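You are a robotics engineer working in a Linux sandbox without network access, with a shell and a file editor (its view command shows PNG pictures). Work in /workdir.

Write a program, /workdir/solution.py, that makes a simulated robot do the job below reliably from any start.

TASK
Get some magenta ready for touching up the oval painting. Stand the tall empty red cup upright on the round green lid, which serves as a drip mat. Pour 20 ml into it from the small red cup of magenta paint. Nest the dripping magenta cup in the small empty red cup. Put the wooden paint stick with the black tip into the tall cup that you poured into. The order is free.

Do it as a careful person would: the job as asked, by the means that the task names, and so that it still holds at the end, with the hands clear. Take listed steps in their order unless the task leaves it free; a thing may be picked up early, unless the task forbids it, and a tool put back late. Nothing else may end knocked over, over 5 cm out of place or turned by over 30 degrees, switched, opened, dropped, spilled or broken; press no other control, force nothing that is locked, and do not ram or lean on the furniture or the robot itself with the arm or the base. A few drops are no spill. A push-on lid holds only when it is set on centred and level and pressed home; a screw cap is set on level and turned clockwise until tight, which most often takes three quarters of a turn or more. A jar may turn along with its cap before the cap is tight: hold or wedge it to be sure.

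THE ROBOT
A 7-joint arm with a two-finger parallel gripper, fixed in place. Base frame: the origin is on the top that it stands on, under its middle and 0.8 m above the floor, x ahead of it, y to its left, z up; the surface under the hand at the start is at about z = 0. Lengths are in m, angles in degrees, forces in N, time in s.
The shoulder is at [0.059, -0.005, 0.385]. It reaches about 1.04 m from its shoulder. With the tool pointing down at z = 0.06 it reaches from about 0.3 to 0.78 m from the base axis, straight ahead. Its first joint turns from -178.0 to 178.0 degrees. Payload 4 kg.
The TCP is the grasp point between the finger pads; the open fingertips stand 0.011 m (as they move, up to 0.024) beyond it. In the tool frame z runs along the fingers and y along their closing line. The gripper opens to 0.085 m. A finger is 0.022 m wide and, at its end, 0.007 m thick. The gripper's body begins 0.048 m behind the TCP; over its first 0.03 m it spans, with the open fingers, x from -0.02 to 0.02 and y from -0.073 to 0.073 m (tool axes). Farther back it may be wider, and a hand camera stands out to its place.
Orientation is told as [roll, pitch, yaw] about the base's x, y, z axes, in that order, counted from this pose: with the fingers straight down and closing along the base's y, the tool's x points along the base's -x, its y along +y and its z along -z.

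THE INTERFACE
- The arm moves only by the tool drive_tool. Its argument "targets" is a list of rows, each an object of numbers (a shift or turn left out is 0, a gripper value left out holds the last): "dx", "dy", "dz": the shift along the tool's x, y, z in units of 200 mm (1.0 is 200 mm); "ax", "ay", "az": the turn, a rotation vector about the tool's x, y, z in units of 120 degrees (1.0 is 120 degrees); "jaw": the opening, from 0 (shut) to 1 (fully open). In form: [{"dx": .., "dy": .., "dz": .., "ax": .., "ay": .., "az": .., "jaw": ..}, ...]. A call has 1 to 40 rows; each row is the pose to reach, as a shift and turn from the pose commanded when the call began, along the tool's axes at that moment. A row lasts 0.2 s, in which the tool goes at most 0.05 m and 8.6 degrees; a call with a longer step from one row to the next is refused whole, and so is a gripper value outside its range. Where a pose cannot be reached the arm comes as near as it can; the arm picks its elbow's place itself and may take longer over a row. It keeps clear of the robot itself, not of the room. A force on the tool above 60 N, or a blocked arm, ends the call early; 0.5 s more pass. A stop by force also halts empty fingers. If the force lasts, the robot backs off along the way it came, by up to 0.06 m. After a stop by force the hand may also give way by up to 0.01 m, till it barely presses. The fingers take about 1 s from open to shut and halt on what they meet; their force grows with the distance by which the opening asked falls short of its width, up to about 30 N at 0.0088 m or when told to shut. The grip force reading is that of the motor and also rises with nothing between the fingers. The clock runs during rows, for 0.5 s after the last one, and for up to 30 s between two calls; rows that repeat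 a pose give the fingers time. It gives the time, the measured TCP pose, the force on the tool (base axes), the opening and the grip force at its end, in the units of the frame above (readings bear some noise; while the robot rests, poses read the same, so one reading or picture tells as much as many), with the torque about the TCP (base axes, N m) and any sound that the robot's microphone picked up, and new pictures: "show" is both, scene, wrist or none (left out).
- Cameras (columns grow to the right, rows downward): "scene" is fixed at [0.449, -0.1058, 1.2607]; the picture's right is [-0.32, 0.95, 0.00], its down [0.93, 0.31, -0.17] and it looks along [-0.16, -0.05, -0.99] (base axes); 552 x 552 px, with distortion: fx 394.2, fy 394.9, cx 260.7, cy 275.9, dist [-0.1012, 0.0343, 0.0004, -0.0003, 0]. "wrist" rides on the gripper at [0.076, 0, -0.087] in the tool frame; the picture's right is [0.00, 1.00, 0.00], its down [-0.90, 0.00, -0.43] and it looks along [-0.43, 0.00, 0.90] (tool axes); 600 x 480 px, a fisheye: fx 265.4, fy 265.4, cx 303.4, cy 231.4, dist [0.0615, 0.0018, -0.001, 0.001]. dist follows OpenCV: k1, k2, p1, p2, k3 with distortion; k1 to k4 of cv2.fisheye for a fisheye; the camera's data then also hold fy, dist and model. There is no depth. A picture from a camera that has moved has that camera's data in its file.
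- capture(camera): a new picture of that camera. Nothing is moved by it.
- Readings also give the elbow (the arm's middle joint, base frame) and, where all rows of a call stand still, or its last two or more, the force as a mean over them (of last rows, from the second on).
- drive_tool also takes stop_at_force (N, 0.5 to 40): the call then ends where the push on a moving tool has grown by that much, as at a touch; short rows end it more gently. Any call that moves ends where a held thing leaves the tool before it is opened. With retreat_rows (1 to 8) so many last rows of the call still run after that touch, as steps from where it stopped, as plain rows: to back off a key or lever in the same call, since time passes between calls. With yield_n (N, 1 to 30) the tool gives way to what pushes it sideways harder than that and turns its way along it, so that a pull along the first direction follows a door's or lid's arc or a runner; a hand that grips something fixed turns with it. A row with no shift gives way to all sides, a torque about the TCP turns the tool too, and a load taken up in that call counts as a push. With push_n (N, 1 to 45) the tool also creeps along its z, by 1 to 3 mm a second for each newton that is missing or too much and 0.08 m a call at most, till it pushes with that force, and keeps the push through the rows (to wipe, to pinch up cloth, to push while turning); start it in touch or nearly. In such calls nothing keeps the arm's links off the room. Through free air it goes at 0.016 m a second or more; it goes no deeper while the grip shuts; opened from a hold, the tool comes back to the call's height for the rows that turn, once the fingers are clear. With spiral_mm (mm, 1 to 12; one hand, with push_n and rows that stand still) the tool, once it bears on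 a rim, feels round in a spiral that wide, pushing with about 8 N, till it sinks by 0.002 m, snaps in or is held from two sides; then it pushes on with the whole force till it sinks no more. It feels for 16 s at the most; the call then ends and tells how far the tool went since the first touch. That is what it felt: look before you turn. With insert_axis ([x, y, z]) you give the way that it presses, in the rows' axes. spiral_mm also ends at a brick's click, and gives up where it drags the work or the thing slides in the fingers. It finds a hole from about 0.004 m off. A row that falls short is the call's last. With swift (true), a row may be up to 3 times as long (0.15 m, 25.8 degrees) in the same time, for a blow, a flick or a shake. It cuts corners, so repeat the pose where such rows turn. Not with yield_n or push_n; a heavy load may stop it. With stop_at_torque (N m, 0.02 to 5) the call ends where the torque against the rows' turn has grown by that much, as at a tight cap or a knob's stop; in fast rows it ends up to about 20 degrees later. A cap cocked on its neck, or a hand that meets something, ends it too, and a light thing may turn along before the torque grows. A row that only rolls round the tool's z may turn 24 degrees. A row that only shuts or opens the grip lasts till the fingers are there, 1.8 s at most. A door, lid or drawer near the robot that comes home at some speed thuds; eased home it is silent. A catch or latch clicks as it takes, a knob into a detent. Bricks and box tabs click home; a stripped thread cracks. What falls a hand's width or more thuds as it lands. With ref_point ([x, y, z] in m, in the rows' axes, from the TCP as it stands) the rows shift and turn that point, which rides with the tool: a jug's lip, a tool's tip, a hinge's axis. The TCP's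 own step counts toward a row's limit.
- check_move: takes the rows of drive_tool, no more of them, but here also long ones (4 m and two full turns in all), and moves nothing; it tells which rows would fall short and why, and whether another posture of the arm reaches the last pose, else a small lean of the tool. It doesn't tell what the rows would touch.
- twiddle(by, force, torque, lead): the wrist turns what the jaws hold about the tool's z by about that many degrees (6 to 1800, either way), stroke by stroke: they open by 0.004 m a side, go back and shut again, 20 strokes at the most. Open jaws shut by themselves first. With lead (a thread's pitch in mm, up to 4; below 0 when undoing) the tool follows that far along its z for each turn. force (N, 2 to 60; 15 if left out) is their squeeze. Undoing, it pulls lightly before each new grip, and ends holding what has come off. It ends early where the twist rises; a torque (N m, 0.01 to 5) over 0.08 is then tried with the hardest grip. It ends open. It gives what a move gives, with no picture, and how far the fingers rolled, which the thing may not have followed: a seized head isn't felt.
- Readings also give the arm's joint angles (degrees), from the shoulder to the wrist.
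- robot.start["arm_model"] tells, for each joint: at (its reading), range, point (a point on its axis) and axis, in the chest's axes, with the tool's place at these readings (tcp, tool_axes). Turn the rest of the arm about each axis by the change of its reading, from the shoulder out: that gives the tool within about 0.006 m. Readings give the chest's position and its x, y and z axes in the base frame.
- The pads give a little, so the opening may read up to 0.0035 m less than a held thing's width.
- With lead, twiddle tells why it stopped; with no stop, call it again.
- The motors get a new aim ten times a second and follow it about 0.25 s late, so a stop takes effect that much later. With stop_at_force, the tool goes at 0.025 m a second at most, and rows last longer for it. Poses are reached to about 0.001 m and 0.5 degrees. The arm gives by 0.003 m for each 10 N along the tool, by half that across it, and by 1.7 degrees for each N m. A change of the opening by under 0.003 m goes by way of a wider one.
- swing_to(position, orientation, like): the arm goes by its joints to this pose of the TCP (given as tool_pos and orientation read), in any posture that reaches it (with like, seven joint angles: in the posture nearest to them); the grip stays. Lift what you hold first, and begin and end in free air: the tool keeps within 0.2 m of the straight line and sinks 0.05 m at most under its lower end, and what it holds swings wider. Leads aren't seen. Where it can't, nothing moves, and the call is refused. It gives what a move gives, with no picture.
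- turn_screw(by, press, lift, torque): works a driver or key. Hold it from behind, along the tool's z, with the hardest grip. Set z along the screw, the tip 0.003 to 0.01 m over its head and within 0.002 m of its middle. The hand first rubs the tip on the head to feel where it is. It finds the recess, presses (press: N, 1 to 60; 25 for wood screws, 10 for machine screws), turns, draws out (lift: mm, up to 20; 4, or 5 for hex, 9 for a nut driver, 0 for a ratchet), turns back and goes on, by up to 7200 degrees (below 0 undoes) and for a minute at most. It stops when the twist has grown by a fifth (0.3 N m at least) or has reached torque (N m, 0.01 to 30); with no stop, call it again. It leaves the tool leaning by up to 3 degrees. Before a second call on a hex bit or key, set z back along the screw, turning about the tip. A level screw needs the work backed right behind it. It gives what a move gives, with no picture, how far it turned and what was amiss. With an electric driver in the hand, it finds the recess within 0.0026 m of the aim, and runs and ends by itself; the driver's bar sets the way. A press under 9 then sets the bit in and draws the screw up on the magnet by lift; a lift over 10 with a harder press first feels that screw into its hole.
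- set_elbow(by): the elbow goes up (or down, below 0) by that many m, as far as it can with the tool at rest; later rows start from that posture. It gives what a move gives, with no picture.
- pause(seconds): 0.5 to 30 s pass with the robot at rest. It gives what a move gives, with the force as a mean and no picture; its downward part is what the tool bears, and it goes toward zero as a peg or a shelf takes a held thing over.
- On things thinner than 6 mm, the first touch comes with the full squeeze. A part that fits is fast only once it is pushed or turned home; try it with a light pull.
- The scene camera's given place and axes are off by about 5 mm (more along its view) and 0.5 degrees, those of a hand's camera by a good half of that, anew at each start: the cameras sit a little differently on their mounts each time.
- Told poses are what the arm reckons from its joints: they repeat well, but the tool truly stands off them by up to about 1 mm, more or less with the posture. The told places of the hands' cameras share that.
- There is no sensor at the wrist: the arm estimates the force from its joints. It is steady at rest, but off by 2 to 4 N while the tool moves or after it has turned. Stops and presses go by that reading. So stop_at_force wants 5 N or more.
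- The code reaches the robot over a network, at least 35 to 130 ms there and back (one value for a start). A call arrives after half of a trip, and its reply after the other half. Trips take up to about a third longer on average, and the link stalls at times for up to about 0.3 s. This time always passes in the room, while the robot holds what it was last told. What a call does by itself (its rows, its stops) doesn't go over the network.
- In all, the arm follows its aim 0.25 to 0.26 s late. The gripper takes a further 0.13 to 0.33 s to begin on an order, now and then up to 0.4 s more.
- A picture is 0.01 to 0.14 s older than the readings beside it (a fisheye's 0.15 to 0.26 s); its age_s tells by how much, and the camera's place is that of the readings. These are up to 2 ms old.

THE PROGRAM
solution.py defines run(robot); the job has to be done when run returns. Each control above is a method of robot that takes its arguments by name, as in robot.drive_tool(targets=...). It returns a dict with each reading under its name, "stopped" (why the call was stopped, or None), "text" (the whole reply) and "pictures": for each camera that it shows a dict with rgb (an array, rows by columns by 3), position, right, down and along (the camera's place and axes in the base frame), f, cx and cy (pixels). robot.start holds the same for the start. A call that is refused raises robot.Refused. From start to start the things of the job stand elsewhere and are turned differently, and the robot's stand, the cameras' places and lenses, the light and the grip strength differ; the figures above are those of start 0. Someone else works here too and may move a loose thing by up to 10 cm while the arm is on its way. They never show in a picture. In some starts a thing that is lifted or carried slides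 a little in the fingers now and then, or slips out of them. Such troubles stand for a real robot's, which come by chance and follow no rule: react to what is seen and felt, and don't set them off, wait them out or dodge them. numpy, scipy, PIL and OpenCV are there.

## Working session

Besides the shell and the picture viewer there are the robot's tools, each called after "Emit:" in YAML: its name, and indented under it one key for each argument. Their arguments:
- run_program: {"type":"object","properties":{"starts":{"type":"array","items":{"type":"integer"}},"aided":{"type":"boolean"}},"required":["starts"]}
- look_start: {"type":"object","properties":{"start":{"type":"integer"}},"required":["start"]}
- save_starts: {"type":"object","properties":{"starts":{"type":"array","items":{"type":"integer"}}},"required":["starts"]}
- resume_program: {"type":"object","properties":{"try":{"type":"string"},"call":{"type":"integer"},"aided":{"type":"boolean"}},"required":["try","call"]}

Start 0 reads:
t: 0.0
tool_pos: [0.4741, -0.2658, 0.384]
orientation: [0.0, -0.1, 0.0]
wrist_force: [0.0, 0.0, 0.0]
torque: [0.0, 0.0, 0.0]
finger_gap: 0.0851
gripper_force: 0.1
joint angles: [-14.3, 27.4, 30.2, 77.4, -13.7, 78.6, -135.7]
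elbow: [0.249, -0.055, 0.757]
chest position: [0.0, 0.0001, 0.3847]
chest axes: [[1.0, -0.0004, 0.0], [0.0004, 1.0, 0.0], [0.0, 0.0, 1.0]]
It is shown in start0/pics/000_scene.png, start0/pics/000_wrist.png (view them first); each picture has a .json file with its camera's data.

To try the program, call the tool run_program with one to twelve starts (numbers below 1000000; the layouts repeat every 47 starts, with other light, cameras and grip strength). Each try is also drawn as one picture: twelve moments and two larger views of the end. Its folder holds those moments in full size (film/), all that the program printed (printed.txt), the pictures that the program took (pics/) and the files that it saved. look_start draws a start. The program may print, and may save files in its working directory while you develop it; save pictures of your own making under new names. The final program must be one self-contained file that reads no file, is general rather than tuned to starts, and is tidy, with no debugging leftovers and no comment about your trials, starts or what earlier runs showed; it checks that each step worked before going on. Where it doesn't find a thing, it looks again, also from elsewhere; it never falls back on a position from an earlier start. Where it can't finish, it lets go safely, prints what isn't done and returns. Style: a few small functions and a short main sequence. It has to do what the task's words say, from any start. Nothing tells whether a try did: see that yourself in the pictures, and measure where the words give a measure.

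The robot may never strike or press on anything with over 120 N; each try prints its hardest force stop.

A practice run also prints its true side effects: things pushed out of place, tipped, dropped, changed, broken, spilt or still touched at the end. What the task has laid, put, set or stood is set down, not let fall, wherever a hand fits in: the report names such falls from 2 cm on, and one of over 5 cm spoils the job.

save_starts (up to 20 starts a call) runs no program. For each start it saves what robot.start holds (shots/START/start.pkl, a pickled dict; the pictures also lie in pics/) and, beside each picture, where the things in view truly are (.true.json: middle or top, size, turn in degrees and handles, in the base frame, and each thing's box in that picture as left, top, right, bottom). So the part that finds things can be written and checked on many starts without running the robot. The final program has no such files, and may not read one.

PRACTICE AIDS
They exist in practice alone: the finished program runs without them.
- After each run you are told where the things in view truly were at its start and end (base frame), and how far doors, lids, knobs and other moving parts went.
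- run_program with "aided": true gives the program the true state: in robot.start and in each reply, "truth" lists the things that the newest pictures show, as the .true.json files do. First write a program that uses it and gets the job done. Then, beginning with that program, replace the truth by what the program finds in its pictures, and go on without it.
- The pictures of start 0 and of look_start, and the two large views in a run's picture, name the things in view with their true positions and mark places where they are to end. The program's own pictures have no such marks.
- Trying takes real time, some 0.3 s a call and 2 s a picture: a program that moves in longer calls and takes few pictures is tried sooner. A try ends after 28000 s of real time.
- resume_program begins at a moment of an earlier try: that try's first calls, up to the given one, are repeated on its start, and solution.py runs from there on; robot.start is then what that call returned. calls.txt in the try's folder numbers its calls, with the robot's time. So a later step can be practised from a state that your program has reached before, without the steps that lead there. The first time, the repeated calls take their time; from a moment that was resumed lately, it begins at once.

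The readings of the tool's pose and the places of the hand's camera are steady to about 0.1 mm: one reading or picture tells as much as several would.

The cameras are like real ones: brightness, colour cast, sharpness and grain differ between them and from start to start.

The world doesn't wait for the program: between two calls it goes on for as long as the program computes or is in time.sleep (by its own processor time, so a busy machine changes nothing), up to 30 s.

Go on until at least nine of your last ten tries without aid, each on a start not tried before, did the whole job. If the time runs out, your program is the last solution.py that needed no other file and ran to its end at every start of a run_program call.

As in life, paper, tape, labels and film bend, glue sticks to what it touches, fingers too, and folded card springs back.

```bash
cd /workdir; ls -laR . | head -50; cat start0/pics/*.json; nproc; free -g; python3 -c "import cv2, scipy, numpy; print(cv2.__version__, scipy.__version__, numpy.__version__)"; pip list 2>/dev/null
```

```text
.:
total 16
drwxr-xr-x  4 agent agent 4096 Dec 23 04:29 .
drwxr-xr-x 22 root  root  4096 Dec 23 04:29 ..
drwxr-xr-x  2 agent agent 4096 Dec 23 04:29 pics
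drwxr-xr-x  3 agent agent 4096 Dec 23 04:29 start0

./pics:
total 8
drwxr-xr-x 2 agent agent 4096 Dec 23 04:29 .
drwxr-xr-x 4 agent agent 4096 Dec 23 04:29 ..

./start0:
total 12
drwxr-xr-x 3 agent agent 4096 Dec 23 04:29 .
drwxr-xr-x 4 agent agent 4096 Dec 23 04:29 ..
drwxr-xr-x 2 agent agent 4096 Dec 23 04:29 pics

./start0/pics:
total 932
drwxr-xr-x 2 agent agent   4096 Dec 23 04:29 .
drwxr-xr-x 3 agent agent   4096 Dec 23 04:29 ..
-rw-r--r-- 1 agent agent    277 Jan  1  1970 000_scene.json
-rw-r--r-- 1 agent agent 495850 Jan  1  1970 000_scene.png
-rw-r--r-- 1 agent agent    269 Jan  1  1970 000_wrist.json
-rw-r--r-- 1 agent agent 435574 Jan  1  1970 000_wrist.png
{"position": [0.449, -0.1058, 1.2607], "right": [-0.3158, 0.9488, 0.0], "down": [0.9347, 0.3111, -0.1721], "along": [-0.1633, -0.0543, -0.9851], "f": 394.2, "cx": 260.7, "cy": 275.9, "fy": 394.9, "dist": [-0.1012, 0.0343, 0.0004, -0.0003, 0], "model": "radial", "age_s": 0.031}{"position": [0.3975, -0.266, 0.4706], "right": [-0.0007, 1.0, -0.0016], "down": [0.903, 0.0014, 0.4297], "along": [0.4297, -0.0011, -0.903], "f": 265.4, "cx": 303.4, "cy": 231.4, "fy": 265.4, "dist": [0.0615, 0.0018, -0.001, 0.001], "model": "fisheye", "age_s": 0.214}2
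               total        used        free      shared  buff/cache   available
Mem:               3           0           3           0           0           3
Swap:              0           0           0
4.12.0 1.16.1 2.3.5
```

View /workdir/start0/pics/000_scene.png

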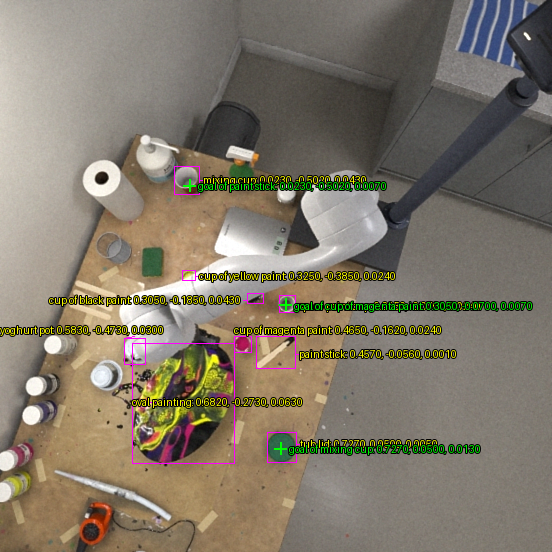

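View /workdir/start0/pics/000_wrist.png

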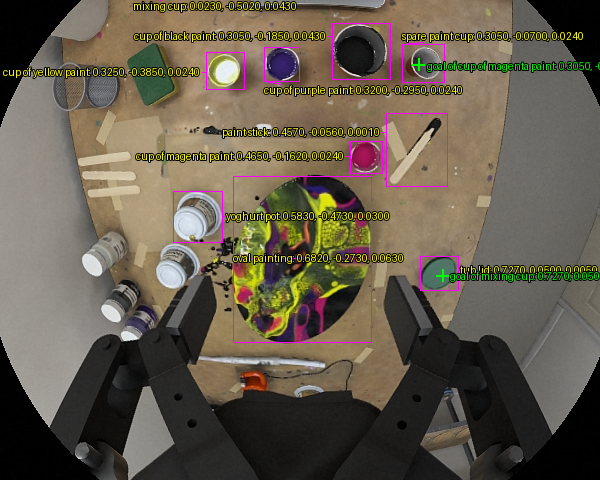

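Emit:
save_starts:
  starts: [0,1,2,3,4,5,6,7,8,9,10,11,12,13,14,15,16,17,18,19]

```text
shots/0: start.pkl, pics/000_scene.true.json, pics/000_wrist.true.json
shots/1: start.pkl, pics/000_scene.true.json, pics/000_wrist.true.json
shots/2: start.pkl, pics/000_scene.true.json, pics/000_wrist.true.json
shots/3: start.pkl, pics/000_scene.true.json, pics/000_wrist.true.json
shots/4: start.pkl, pics/000_scene.true.json, pics/000_wrist.true.json
shots/5: start.pkl, pics/000_scene.true.json, pics/000_wrist.true.json
shots/6: start.pkl, pics/000_scene.true.json, pics/000_wrist.true.json
shots/7: start.pkl, pics/000_scene.true.json, pics/000_wrist.true.json
shots/8: start.pkl, pics/000_scene.true.json, pics/000_wrist.true.json
shots/9: start.pkl, pics/000_scene.true.json, pics/000_wrist.true.json
shots/10: start.pkl, pics/000_scene.true.json, pics/000_wrist.true.json
shots/11: start.pkl, pics/000_scene.true.json, pics/000_wrist.true.json
shots/12: start.pkl, pics/000_scene.true.json, pics/000_wrist.true.json
shots/13: start.pkl, pics/000_scene.true.json, pics/000_wrist.true.json
shots/14: start.pkl, pics/000_scene.true.json, pics/000_wrist.true.json
shots/15: start.pkl, pics/000_scene.true.json, pics/000_wrist.true.json
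shots/16: start.pkl, pics/000_scene.true.json, pics/000_wrist.true.json
shots/17: start.pkl, pics/000_scene.true.json, pics/000_wrist.true.json
shots/18: start.pkl, pics/000_scene.true.json, pics/000_wrist.true.json
shots/19: start.pkl, pics/000_scene.true.json, pics/000_wrist.true.json
```

Emit:
look_start:
  start: 1

```text
t: 0.0
tool_pos: [0.3532, -0.3621, 0.3252]
orientation: [0.0, 0.0, 0.0]
wrist_force: [0.0, 0.0, 0.0]
torque: [0.0, 0.0, 0.0]
finger_gap: 0.0851
gripper_force: 0.2
joint angles: [-48.6, 25.2, 3.8, 89.4, -1.8, 65.4, -127.2]
elbow: [0.175, -0.138, 0.765]
chest position: [0.0001, -0.0002, 0.3849]
chest axes: [[1.0, 0.0004, 0.0], [-0.0004, 1.0, 0.0], [0.0, 0.0, 1.0]]
pictures: runs/002_start1/pics/000_scene.png, runs/002_start1/pics/000_wrist.png
```

```bash
cd /workdir; cat shots/0/pics/000_scene.true.json; echo; cat shots/0/pics/000_wrist.true.json; python3 -c "
import pickle
d=pickle.load(open('shots/0/start.pkl','rb'))
for k,v in d.items():
    if k=='pictures':
        for c,p in v.items(): print(c,{a:(b if a!='rgb' else b.shape) for a,b in p.items()})
    else: print(k,v)
"
```

```text
{"time_s": 0.0, "things": [{"name": "mixing cup", "centre": [0.023, -0.502, 0.043], "size": [0.072, 0.068, 0.085], "yaw": -131.0, "tilt": 0, "foot_top_z": [0.0, 0.085], "box": [174, 166, 199, 194]}, {"name": "tub lid", "centre": [0.727, 0.05, 0.005], "size": [0.089, 0.089, 0.01], "yaw": -38.0, "tilt": 0, "foot_top_z": [0.0, 0.01], "box": [267, 432, 296, 462]}, {"name": "cup of magenta paint", "centre": [0.465, -0.162, 0.024], "size": [0.048, 0.046, 0.048], "yaw": -16.0, "tilt": 0, "foot_top_z": [0.0, 0.048], "box": [234, 336, 251, 352]}, {"name": "spare paint cup", "centre": [0.305, -0.07, 0.024], "size": [0.048, 0.046, 0.048], "yaw": 144.0, "tilt": 0, "foot_top_z":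 [0.0, 0.048], "box": [279, 295, 295, 312]}, {"name": "paint stick", "centre": [0.457, -0.056, 0.001], "size": [0.018, 0.15, 0.002], "yaw": 56.0, "tilt": 0, "foot_top_z": [0.0, 0.002], "box": [256, 336, 295, 368]}, {"name": "oval painting", "centre": [0.682, -0.273, 0.063], "size": [0.387, 0.25, 0.006], "yaw": 165.0, "tilt": 0, "foot_top_z": [0.06, 0.066], "box": [132, 343, 234, 463]}, {"name": "cup of black paint", "centre": [0.305, -0.185, 0.043], "size": [0.072, 0.068, 0.085], "yaw": 180.0, "tilt": 0, "foot_top_z": [0.0, 0.085], "box": [247, 293, 263, 303]}, {"name": "cup of purple paint", "centre": [0.32, -0.295, 0.024], "size": [0.048, 0.046, 0.048], "yaw": 111.0, "tilt": 0, "foot_top_z": [0.0, 0.048]}, {"name": "cup of yellow paint", "centre": [0.325, -0.385, 0.024], "size": [0.048, 0.046, 0.048], "yaw": 110.0, "tilt": 0, "foot_top_z": [0.0, 0.048], "box": [182, 270, 195, 280]}, {"name": "yoghurt pot", "centre": [0.583, -0.473, 0.03], "size": [0.096, 0.096, 0.061], "yaw": -37.0, "tilt": 180, "foot_top_z": [0.0, 0.061], "box": [124, 338, 145, 364]}]}
{"time_s": 0.0, "things": [{"name": "mixing cup", "centre": [0.023, -0.502, 0.043], "size": [0.072, 0.068, 0.085], "yaw": -131.0, "tilt": 0, "foot_top_z": [0.0, 0.085], "box": [133, -82, 188, -48]}, {"name": "tub lid", "centre": [0.727, 0.05, 0.005], "size": [0.089, 0.089, 0.01], "yaw": -38.0, "tilt": 0, "foot_top_z": [0.0, 0.01], "box": [420, 256, 458, 290]}, {"name": "cup of magenta paint", "centre": [0.465, -0.162, 0.024], "size": [0.048, 0.046, 0.048], "yaw": -16.0, "tilt": 0, "foot_top_z": [0.0, 0.048], "box": [350, 141, 382, 173]}, {"name": "spare paint cup", "centre": [0.305, -0.07, 0.024], "size": [0.048, 0.046, 0.048], "yaw": 144.0, "tilt": 0, "foot_top_z": [0.0, 0.048], "box": [402, 44, 444, 82]}, {"name": "paint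 stick", "centre": [0.457, -0.056, 0.001], "size": [0.018, 0.15, 0.002], "yaw": 56.0, "tilt": 0, "foot_top_z": [0.0, 0.002], "box": [386, 113, 447, 186]}, {"name": "oval painting", "centre": [0.682, -0.273, 0.063], "size": [0.387, 0.25, 0.006], "yaw": 165.0, "tilt": 0, "foot_top_z": [0.06, 0.066], "box": [233, 176, 371, 342]}, {"name": "cup of black paint", "centre": [0.305, -0.185, 0.043], "size": [0.072, 0.068, 0.085], "yaw": 180.0, "tilt": 0, "foot_top_z": [0.0, 0.085], "box": [332, 23, 390, 79]}, {"name": "cup of purple paint", "centre": [0.32, -0.295, 0.024], "size": [0.048, 0.046, 0.048], "yaw": 111.0, "tilt": 0, "foot_top_z": [0.0, 0.048], "box": [264, 47, 299, 81]}, {"name": "cup of yellow paint", "centre": [0.325, -0.385, 0.024], "size": [0.048, 0.046, 0.048], "yaw": 110.0, "tilt": 0, "foot_top_z": [0.0, 0.048], "box": [206, 52, 244, 89]}, {"name": "yoghurt pot", "centre": [0.583, -0.473, 0.03], "size": [0.096, 0.096, 0.061], "yaw": -37.0, "tilt": 180, "foot_top_z": [0.0, 0.061], "box": [173, 191, 222, 242]}]}stopped None
text t: 0.0
tool_pos: [0.4741, -0.2658, 0.384]
orientation: [0.0, -0.1, 0.0]
wrist_force: [0.0, 0.0, 0.0]
torque: [0.0, 0.0, 0.0]
finger_gap: 0.0851
gripper_force: 0.1
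joint angles: [-14.3, 27.4, 30.2, 77.4, -13.7, 78.6, -135.7]
elbow: [0.249, -0.055, 0.757]
chest position: [0.0, 0.0001, 0.3847]
chest axes: [[1.0, -0.0004, 0.0], [0.0004, 1.0, 0.0], [0.0, 0.0, 1.0]]
t 0.0
tool_pos [0.4741, -0.2658, 0.384]
orientation [0.0, -0.1, 0.0]
wrist_force [0.0, 0.0, 0.0]
torque [0.0, 0.0, 0.0]
finger_gap 0.0851
gripper_force 0.1
joint angles [-14.3, 27.4, 30.2, 77.4, -13.7, 78.6, -135.7]
elbow [0.249, -0.055, 0.757]
chest position [0.0, 0.0001, 0.3847]
chest axes [[1.0, -0.0004, 0.0], [0.0004, 1.0, 0.0], [0.0, 0.0, 1.0]]
scene {'position': array([ 0.449 , -0.1058,  1.2607]), 'right': array([-0.3158,  0.9488,  0.    ]), 'down': array([ 0.9347,  0.3111, -0.1721]), 'along': array([-0.1633, -0.0543, -0.9851]), 'f': 394.2, 'cx': 260.7, 'cy': 275.9, 'fy': 394.9, 'dist': array([-0.1012,  0.0343,  0.0004, -0.0003,  0.    ]), 'model': 'radial', 'age_s': 0.031, 'rgb': (552, 552, 3)}
wrist {'position': array([ 0.3975, -0.266 ,  0.4706]), 'right': array([-7.0e-04,  1.0e+00, -1.6e-03]), 'down': array([0.903 , 0.0014, 0.4297]), 'along': array([ 0.4297, -0.0011, -0.903 ]), 'f': 265.4, 'cx': 303.4, 'cy': 231.4, 'fy': 265.4, 'dist': array([ 0.0615,  0.0018, -0.001 ,  0.001 ]), 'model': 'fisheye', 'age_s': 0.214, 'rgb': (480, 600, 3)}
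arm_model {'at': [-14.33, 27.44, 30.16, 77.45, -13.67, 78.63, -135.66], 'range': [[-175.0, 175.0], [-126.0, 126.0], [-175.0, 175.0], [2.0, 145.0], [-175.0, 175.0], [-117.0, 117.0], [-175.0, 175.0]], 'point': [[0.06, 0.0, -0.1283], [0.0587, -0.0052, 0.0], [0.151, -0.0354, 0.1867], [0.2491, -0.0547, 0.372], [0.3994, -0.1929, 0.3296], [0.4738, -0.2654, 0.3088], [0.4741, -0.2654, 0.1414]], 'axis': [[0.0, 0.0, 1.0], [0.2475, 0.9689, 0.0], [-0.4465, 0.1141, -0.8875], [0.646, 0.7274, -0.2316], [-0.7014, 0.6853, 0.1961], [0.6989, 0.7152, 0.0002], [-0.0009, 0.0006, 1.0]], 'slides': [False, False, False, False, False, False, False], 'tcp': [0.4742, -0.2655, -0.0007], 'tool_axes': [[-1.0, 0.0, -0.0009], [0.0, 1.0, -0.0006], [0.0009, -0.0006, -1.0]]}
```

View /workdir/runs/002_start1/pics/000_scene.png

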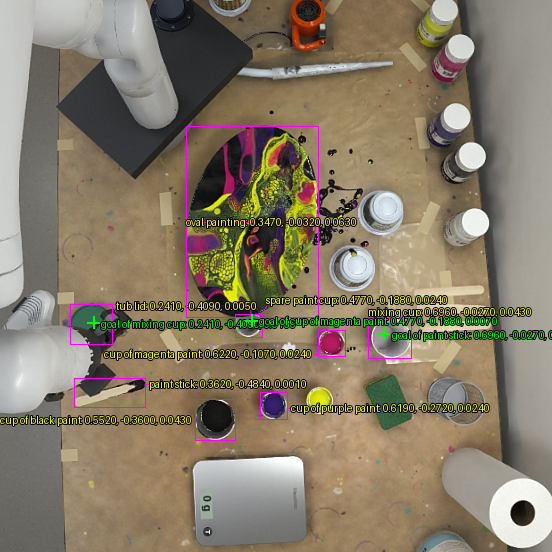

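View /workdir/runs/002_start1/pics/000_wrist.png

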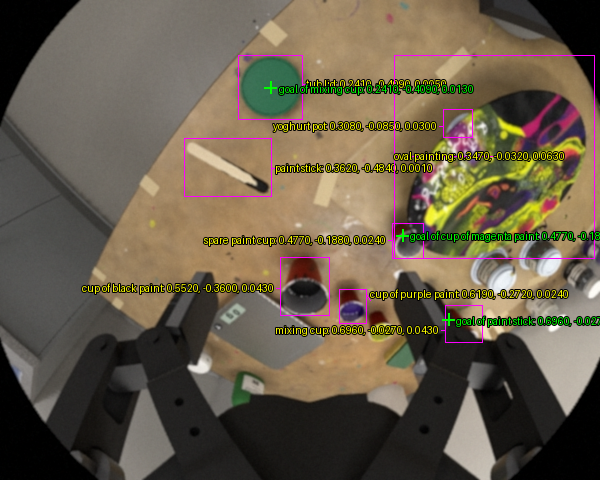

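Emit:
save_starts:
  starts: [20,21,22,23,24,25,26,27,28,29,30,31,32,33,34,35,36,37,38,39]

```text
shots/20: start.pkl, pics/000_scene.true.json, pics/000_wrist.true.json
shots/21: start.pkl, pics/000_scene.true.json, pics/000_wrist.true.json
shots/22: start.pkl, pics/000_scene.true.json, pics/000_wrist.true.json
shots/23: start.pkl, pics/000_scene.true.json, pics/000_wrist.true.json
shots/24: start.pkl, pics/000_scene.true.json, pics/000_wrist.true.json
shots/25: start.pkl, pics/000_scene.true.json, pics/000_wrist.true.json
shots/26: start.pkl, pics/000_scene.true.json, pics/000_wrist.true.json
shots/27: start.pkl, pics/000_scene.true.json, pics/000_wrist.true.json
shots/28: start.pkl, pics/000_scene.true.json, pics/000_wrist.true.json
shots/29: start.pkl, pics/000_scene.true.json, pics/000_wrist.true.json
shots/30: start.pkl, pics/000_scene.true.json, pics/000_wrist.true.json
shots/31: start.pkl, pics/000_scene.true.json, pics/000_wrist.true.json
shots/32: start.pkl, pics/000_scene.true.json, pics/000_wrist.true.json
shots/33: start.pkl, pics/000_scene.true.json, pics/000_wrist.true.json
shots/34: start.pkl, pics/000_scene.true.json, pics/000_wrist.true.json
shots/35: start.pkl, pics/000_scene.true.json, pics/000_wrist.true.json
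shots/36: start.pkl, pics/000_scene.true.json, pics/000_wrist.true.json
shots/37: start.pkl, pics/000_scene.true.json, pics/000_wrist.true.json
shots/38: start.pkl, pics/000_scene.true.json, pics/000_wrist.true.json
shots/39: start.pkl, pics/000_scene.true.json, pics/000_wrist.true.json
```

Emit:
save_starts:
  starts: [40,41,42,43,44,45,46]

```text
shots/40: start.pkl, pics/000_scene.true.json, pics/000_wrist.true.json
shots/41: start.pkl, pics/000_scene.true.json, pics/000_wrist.true.json
shots/42: start.pkl, pics/000_scene.true.json, pics/000_wrist.true.json
shots/43: start.pkl, pics/000_scene.true.json, pics/000_wrist.true.json
shots/44: start.pkl, pics/000_scene.true.json, pics/000_wrist.true.json
shots/45: start.pkl, pics/000_scene.true.json, pics/000_wrist.true.json
shots/46: start.pkl, pics/000_scene.true.json, pics/000_wrist.true.json
```

```bash
cd /workdir; cat > tab.py <<'E'
import json,pickle,numpy as np
for s in range(47):
    d=pickle.load(open(f'shots/{s}/start.pkl','rb'))
    T={}
    for c in('scene','wrist'):
        for t in json.load(open(f'shots/{s}/pics/000_{c}.true.json'))['things']:
            T.setdefault(t['name'],t)
    def f(n):
        if n not in T: return '      --       '
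        c=T[n]['centre'];return f'{c[0]:5.2f},{c[1]:5.2f}({np.hypot(c[0],c[1]):.2f})'
    p=d['pictures']['scene']
    print(s,'mix',f('mixing cup'),'lid',f('tub lid'),'mag',f('cup of magenta paint'),'sp',f('spare paint cup'),'st',f('paint stick'),'pt',f('oval painting'),'cam',np.round(p['position'],2),p['f'],p['rgb'].shape[:2],np.round(d['tool_pos'],2),d['orientation'])
import collections
S=collections.defaultdict(set)
for s in range(47):
    for c in('scene','wrist'):
        for t in json.load(open(f'shots/{s}/pics/000_{c}.true.json'))['things']:
            S[t['name']].add((tuple(t['size']),tuple(t['foot_top_z']),t['tilt']))
for k,v in S.items(): print(k,v)
E
python3 tab.py
python3 - <<'E'
from PIL import Image,ImageDraw
import os
os.makedirs('/workdir/v',exist_ok=True)
for k in range(4):
    im=Image.new('RGB',(4*500,3*500))
    for i in range(12):
        s=k*12+i
        if s>46: break
        a=Image.open(f'/workdir/shots/{s}/pics/000_scene.png').convert('RGB'); a.thumbnail((500,500))
        ImageDraw.Draw(a).text((5,5),str(s),fill=(255,255,0))
        im.paste(a,((i%4)*500,(i//4)*500))
    im.save(f'/workdir/v/sheet{k}.jpg',quality=90)
E
```

```text
0 mix  0.02,-0.50(0.50) lid  0.73, 0.05(0.73) mag  0.47,-0.16(0.49) sp  0.30,-0.07(0.31) st  0.46,-0.06(0.46) pt  0.68,-0.27(0.73) cam [ 0.45 -0.11  1.26] 394.2 (552, 552) [ 0.47 -0.27  0.38] [0.0, -0.1, 0.0]
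1 mix  0.70,-0.03(0.70) lid  0.24,-0.41(0.47) mag  0.62,-0.11(0.63) sp  0.48,-0.19(0.51) st  0.36,-0.48(0.60) pt  0.35,-0.03(0.35) cam [ 0.5  -0.18  1.08] 526.1 (552, 552) [ 0.35 -0.36  0.33] [0.0, 0.0, 0.0]
2 mix  0.81, 0.48(0.95) lid  0.41,-0.03(0.41) mag  0.58, 0.32(0.66) sp  0.53, 0.12(0.54) st  0.75, 0.08(0.76) pt       --        cam [0.87 0.25 1.08] 557.6 (552, 552) [ 0.49 -0.04  0.39] [-0.1, 0.1, 0.0]
3 mix  0.83,-0.18(0.85) lid  0.25,-0.37(0.44) mag  0.57, 0.02(0.57) sp  0.46,-0.38(0.60) st  0.32,-0.31(0.44) pt  0.31, 0.07(0.32) cam [ 0.59 -0.39  1.09] 443.9 (552, 552) [ 0.48 -0.09  0.42] [0.1, -0.1, 0.0]
4 mix  0.86,-0.28(0.91) lid  0.32,-0.35(0.47) mag  0.59,-0.13(0.60) sp  0.53,-0.38(0.65) st  0.52,-0.47(0.70) pt  0.38, 0.00(0.38) cam [ 0.36 -0.58  1.02] 438.4 (552, 552) [ 0.42 -0.19  0.4 ] [0.0, 0.1, 0.0]
5 mix  0.90,-0.31(0.95) lid  0.23,-0.22(0.32) mag  0.67,-0.06(0.67) sp  0.33,-0.32(0.46) st  0.35,-0.47(0.59) pt  0.35,-0.03(0.35) cam [ 0.72 -0.3   1.15] 415.0 (552, 552) [0.46 0.01 0.34] [0.1, 0.0, 0.1]
6 mix  0.88,-0.29(0.93) lid  0.32,-0.39(0.51) mag  0.76, 0.04(0.76) sp  0.37,-0.26(0.45) st  0.45,-0.55(0.71) pt  0.38, 0.00(0.38) cam [ 0.23 -0.28  1.06] 421.4 (552, 552) [0.51 0.14 0.38] [0.0, 0.0, 0.0]
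7 mix  0.82,-0.17(0.84) lid  0.41,-0.14(0.43) mag  0.61, 0.07(0.61) sp  0.48,-0.38(0.61) st  0.24,-0.28(0.37) pt       --        cam [ 0.35 -0.23  1.08] 518.7 (552, 552) [ 0.3  -0.35  0.35] [0.0, 0.0, 0.1]
8 mix  0.88,-0.22(0.90) lid  0.22,-0.30(0.37) mag  0.55,-0.05(0.55) sp  0.35,-0.20(0.41) st  0.46,-0.45(0.64) pt  0.35, 0.04(0.35) cam [ 0.28 -0.41  1.12] 474.7 (552, 552) [ 0.46 -0.    0.41] [0.0, 0.0, 0.0]
9 mix  0.12,-0.49(0.50) lid  0.73, 0.01(0.73) mag  0.45,-0.41(0.60) sp  0.44,-0.23(0.50) st  0.56,-0.00(0.56) pt  0.68,-0.27(0.73) cam [ 0.59 -0.45  1.52] 594.4 (552, 552) [ 0.49 -0.23  0.32] [0.0, 0.0, 0.0]
10 mix  0.49, 0.03(0.49) lid -0.02, 0.75(0.75) mag  0.22, 0.46(0.51) sp  0.16, 0.53(0.56) st  0.09, 0.43(0.44) pt       --        cam [0.49 0.15 1.21] 477.1 (552, 552) [0.43 0.18 0.39] [0.0, 0.0, 0.0]
11 mix  0.85,-0.25(0.89) lid  0.27,-0.35(0.44) mag  0.69,-0.01(0.69) sp  0.46,-0.17(0.49) st  0.34,-0.18(0.39) pt  0.35, 0.04(0.35) cam [ 0.74 -0.22  1.09] 404.7 (552, 552) [0.44 0.1  0.38] [0.1, -0.1, 0.0]
12 mix  0.84,-0.16(0.86) lid  0.28,-0.21(0.35) mag  0.73, 0.08(0.74) sp  0.42,-0.23(0.48) st  0.46,-0.48(0.66) pt  0.35, 0.04(0.35) cam [ 0.59 -0.38  1.08] 431.3 (552, 552) [ 0.43 -0.18  0.38] [0.0, 0.0, 0.1]
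13 mix  0.02,-0.49(0.50) lid  0.73, 0.08(0.74) mag  0.47,-0.27(0.55) sp  0.45,-0.37(0.59) st  0.43,-0.10(0.44) pt  0.68,-0.27(0.73) cam [ 0.22 -0.16  1.26] 415.7 (552, 552) [ 0.48 -0.25  0.34] [-0.1, 0.1, 0.1]
14 mix  0.85,-0.23(0.88) lid  0.11,-0.24(0.27) mag  0.50,-0.15(0.52) sp  0.47,-0.36(0.60) st  0.41,-0.46(0.62) pt       --        cam [0.46 0.05 1.17] 471.2 (552, 552) [ 0.36 -0.35  0.35] [0.0, 0.0, 0.0]
15 mix  0.90,-0.22(0.93) lid  0.33,-0.19(0.38) mag  0.68, 0.06(0.68) sp  0.50,-0.17(0.53) st  0.35,-0.40(0.54) pt  0.35, 0.04(0.35) cam [ 0.49 -0.33  1.14] 407.8 (552, 552) [ 0.52 -0.14  0.39] [0.0, 0.0, 0.1]
16 mix  0.94,-0.18(0.96) lid  0.19,-0.28(0.34) mag  0.78,-0.19(0.80) sp  0.39,-0.17(0.43) st  0.37,-0.29(0.47) pt  0.35, 0.04(0.35) cam [ 0.72 -0.38  1.15] 474.3 (552, 552) [0.47 0.05 0.33] [0.1, -0.1, 0.0]
17 mix  0.89,-0.20(0.91) lid  0.32,-0.39(0.50) mag  0.40,-0.17(0.43) sp  0.28,-0.14(0.31) st  0.46,-0.50(0.68) pt  0.35, 0.04(0.35) cam [ 0.78 -0.13  1.13] 460.9 (552, 552) [0.44 0.12 0.35] [0.0, -0.2, 0.1]
18 mix  0.93,-0.17(0.95) lid  0.20,-0.31(0.36) mag  0.50,-0.17(0.53) sp  0.65,-0.01(0.65) st  0.35,-0.36(0.50) pt       --        cam [ 0.73 -0.5   1.12] 419.9 (552, 552) [ 0.45 -0.31  0.39] [0.0, 0.0, 0.0]
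19 mix  0.92,-0.35(0.98) lid  0.25,-0.32(0.41) mag  0.67,-0.05(0.68) sp  0.58,-0.12(0.59) st  0.49,-0.48(0.69) pt  0.38, 0.00(0.38) cam [ 0.65 -0.35  1.14] 455.9 (552, 552) [ 0.44 -0.15  0.4 ] [0.1, 0.0, 0.0]
20 mix  0.90,-0.26(0.94) lid  0.35,-0.34(0.49) mag  0.45,-0.26(0.52) sp  0.65,-0.12(0.66) st  0.51,-0.52(0.72) pt  0.38, 0.00(0.38) cam [ 0.71 -0.35  1.09] 537.8 (552, 552) [ 0.48 -0.13  0.34] [0.0, 0.0, 0.1]
21 mix  0.82,-0.22(0.85) lid  0.19,-0.20(0.28) mag  0.47,-0.14(0.49) sp  0.32,-0.18(0.37) st  0.47,-0.55(0.73) pt  0.31, 0.07(0.32) cam [ 0.58 -0.25  1.12] 396.8 (552, 552) [0.52 0.05 0.36] [0.0, 0.0, 0.0]
22 mix  0.91,-0.29(0.95) lid  0.28,-0.42(0.51) mag  0.62, 0.01(0.62) sp  0.45,-0.41(0.61) st  0.48,-0.25(0.55) pt  0.35, 0.04(0.35) cam [ 0.23 -0.44  1.11] 462.6 (552, 552) [0.52 0.16 0.42] [0.0, 0.0, 0.0]
23 mix  0.91,-0.18(0.93) lid  0.18,-0.27(0.32) mag  0.71, 0.01(0.71) sp  0.31,-0.39(0.49) st  0.31,-0.52(0.61) pt       --        cam [ 0.57 -0.04  1.2 ] 424.2 (552, 552) [ 0.23 -0.44  0.32] [0.0, 0.0, 0.0]
24 mix  0.95,-0.15(0.96) lid  0.37,-0.31(0.48) mag  0.51,-0.26(0.57) sp  0.53,-0.45(0.70) st  0.52,-0.58(0.78) pt  0.38, 0.00(0.38) cam [ 0.88 -0.09  1.1 ] 459.8 (552, 552) [0.41 0.17 0.34] [-0.2, 0.0, 0.0]
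25 mix  0.10,-0.40(0.41) lid  0.72,-0.01(0.72) mag  0.44,-0.40(0.60) sp  0.47,-0.22(0.51) st  0.36,-0.08(0.37) pt       --        cam [ 0.14 -0.16  1.53] 599.2 (552, 552) [ 0.19 -0.42  0.42] [0.0, 0.0, -0.1]
26 mix  0.41,-0.46(0.62) lid  0.03, 0.25(0.26) mag  0.40,-0.10(0.41) sp  0.03,-0.24(0.24) st -0.07,-0.39(0.40) pt       --        cam [ 0.21 -0.12  1.23] 395.4 (552, 552) [ 0.49 -0.24  0.32] [0.0, 0.0, 0.0]
27 mix  0.86,-0.23(0.89) lid  0.34,-0.21(0.39) mag  0.57,-0.11(0.58) sp  0.46,-0.40(0.61) st  0.21,-0.32(0.39) pt       --        cam [0.48 0.14 1.07] 444.0 (552, 552) [ 0.33 -0.32  0.38] [0.0, 0.0, 0.1]
28 mix  0.90,-0.10(0.90) lid  0.49,-0.17(0.52) mag  0.65,-0.01(0.65) sp  0.50,-0.37(0.62) st  0.42,-0.49(0.64) pt  0.35, 0.04(0.35) cam [ 0.79 -0.11  1.07] 514.2 (552, 552) [ 0.48 -0.26  0.35] [0.0, 0.0, 0.1]
29 mix  0.83,-0.16(0.85) lid  0.28,-0.40(0.49) mag  0.49,-0.14(0.51) sp  0.39,-0.21(0.44) st  0.48,-0.45(0.66) pt       --        cam [ 0.61 -0.03  1.09] 501.0 (552, 552) [ 0.2  -0.42  0.4 ] [0.0, 0.0, 0.1]
30 mix  0.89,-0.23(0.92) lid  0.31,-0.37(0.48) mag  0.50,-0.20(0.54) sp  0.32,-0.22(0.39) st  0.39,-0.51(0.64) pt  0.35,-0.03(0.35) cam [ 0.67 -0.03  1.12] 475.0 (552, 552) [0.44 0.14 0.39] [0.0, 0.0, 0.0]
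31 mix  0.94,-0.19(0.96) lid  0.29,-0.38(0.48) mag  0.60,-0.15(0.62) sp  0.34,-0.23(0.41) st  0.47,-0.44(0.65) pt       --        cam [0.35 0.09 1.12] 429.3 (552, 552) [ 0.26 -0.34  0.38] [0.1, 0.0, -0.1]
32 mix  0.15,-0.54(0.56) lid  0.76, 0.01(0.76) mag  0.42,-0.33(0.53) sp  0.26,-0.10(0.28) st  0.49, 0.11(0.50) pt  0.68,-0.27(0.73) cam [ 0.58 -0.48  1.16] 411.4 (552, 552) [ 0.45 -0.09  0.38] [0.0, 0.0, -0.1]
33 mix  0.88,-0.17(0.89) lid  0.30,-0.32(0.44) mag  0.53,-0.09(0.53) sp  0.41,-0.21(0.46) st  0.52,-0.46(0.69) pt  0.35, 0.04(0.35) cam [ 0.65 -0.21  1.11] 453.1 (552, 552) [0.56 0.01 0.33] [0.2, -0.1, 0.1]
34 mix  0.95,-0.23(0.98) lid  0.18,-0.37(0.41) mag  0.70,-0.05(0.70) sp  0.52,-0.15(0.54) st  0.44,-0.54(0.69) pt  0.35,-0.03(0.35) cam [ 0.86 -0.32  1.14] 408.4 (552, 552) [ 0.5  -0.15  0.35] [0.1, 0.0, -0.1]
35 mix  0.47,-0.80(0.93) lid  0.14,-0.27(0.31) mag  0.41,-0.35(0.54) sp  0.07,-0.38(0.39) st -0.01,-0.59(0.59) pt       --        cam [ 0.41 -0.46  1.16] 428.9 (552, 552) [ 0.06 -0.42  0.36] [0.1, 0.0, 0.1]
36 mix -0.00,-0.45(0.45) lid  0.69,-0.04(0.69) mag  0.51,-0.16(0.53) sp  0.38,-0.21(0.43) st  0.42,-0.01(0.42) pt       --        cam [ 0.21 -0.46  1.19] 387.8 (552, 552) [ 0.47 -0.06  0.42] [0.0, 0.1, 0.0]
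37 mix  0.90,-0.32(0.95) lid  0.35,-0.14(0.38) mag  0.70, 0.03(0.70) sp  0.53,-0.11(0.54) st  0.26,-0.41(0.48) pt       --        cam [ 0.5  -0.31  1.14] 393.0 (552, 552) [ 0.24 -0.45  0.33] [0.0, -0.1, -0.1]
38 mix  0.98,-0.31(1.02) lid  0.25,-0.22(0.33) mag  0.55,-0.14(0.56) sp  0.44,-0.14(0.46) st  0.34,-0.37(0.51) pt  0.35, 0.04(0.35) cam [ 0.6  -0.48  1.16] 388.8 (552, 552) [ 0.42 -0.18  0.41] [0.0, 0.1, 0.1]
39 mix  0.86,-0.23(0.89) lid  0.30,-0.28(0.41) mag  0.56,-0.15(0.58) sp  0.47,-0.12(0.49) st  0.42,-0.52(0.67) pt  0.35, 0.04(0.35) cam [ 0.21 -0.41  1.07] 527.4 (552, 552) [0.54 0.06 0.36] [0.0, 0.0, 0.1]
40 mix  0.93,-0.16(0.95) lid  0.26,-0.25(0.36) mag  0.77, 0.01(0.77) sp  0.45,-0.34(0.56) st  0.59,-0.57(0.82) pt       --        cam [0.68 0.12 1.11] 421.5 (552, 552) [ 0.32 -0.36  0.37] [0.0, 0.0, 0.1]
41 mix  0.86,-0.33(0.93) lid  0.08,-0.21(0.23) mag  0.65,-0.10(0.66) sp  0.30,-0.42(0.51) st  0.55,-0.66(0.86) pt  0.35,-0.03(0.35) cam [ 0.52 -0.25  1.23] 366.0 (552, 552) [0.54 0.09 0.35] [0.0, 0.0, 0.0]
42 mix  0.90,-0.31(0.96) lid  0.21,-0.25(0.32) mag  0.56,-0.15(0.58) sp  0.41,-0.43(0.60) st  0.29,-0.53(0.61) pt  0.35,-0.03(0.35) cam [ 0.69 -0.33  1.18] 408.9 (552, 552) [ 0.42 -0.13  0.42] [0.0, 0.0, 0.1]
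43 mix  0.85,-0.22(0.88) lid  0.30,-0.26(0.39) mag  0.49,-0.24(0.54) sp  0.37,-0.17(0.40) st  0.44,-0.46(0.63) pt       --        cam [ 0.71 -0.13  1.08] 474.7 (552, 552) [ 0.46 -0.28  0.39] [0.0, -0.1, 0.1]
44 mix  0.86,-0.25(0.90) lid  0.24,-0.19(0.31) mag  0.40,-0.13(0.42) sp  0.43,-0.40(0.59) st  0.35,-0.36(0.50) pt  0.31, 0.07(0.32) cam [ 0.6  -0.34  1.14] 516.0 (552, 552) [0.54 0.07 0.36] [0.0, 0.0, 0.1]
45 mix  0.83,-0.18(0.85) lid  0.26,-0.15(0.30) mag  0.64, 0.07(0.64) sp  0.47,-0.33(0.57) st  0.42,-0.43(0.61) pt       --        cam [ 0.47 -0.2   1.14] 371.4 (552, 552) [ 0.21 -0.39  0.4 ] [0.0, -0.1, 0.1]
46 mix  0.91,-0.14(0.92) lid  0.36,-0.23(0.43) mag  0.52,-0.09(0.52) sp  0.33,-0.37(0.49) st  0.44,-0.41(0.60) pt  0.35, 0.04(0.35) cam [ 0.8  -0.36  1.07] 530.6 (552, 552) [ 0.54 -0.07  0.36] [0.0, 0.0, 0.0]Traceback (most recent call last):
  File "/workdir/tab.py", line 18, in <module>
    S[t['name']].add((tuple(t['size']),tuple(t['foot_top_z']),t['tilt']))
                            ~^^^^^^^^
KeyError: 'size'
```

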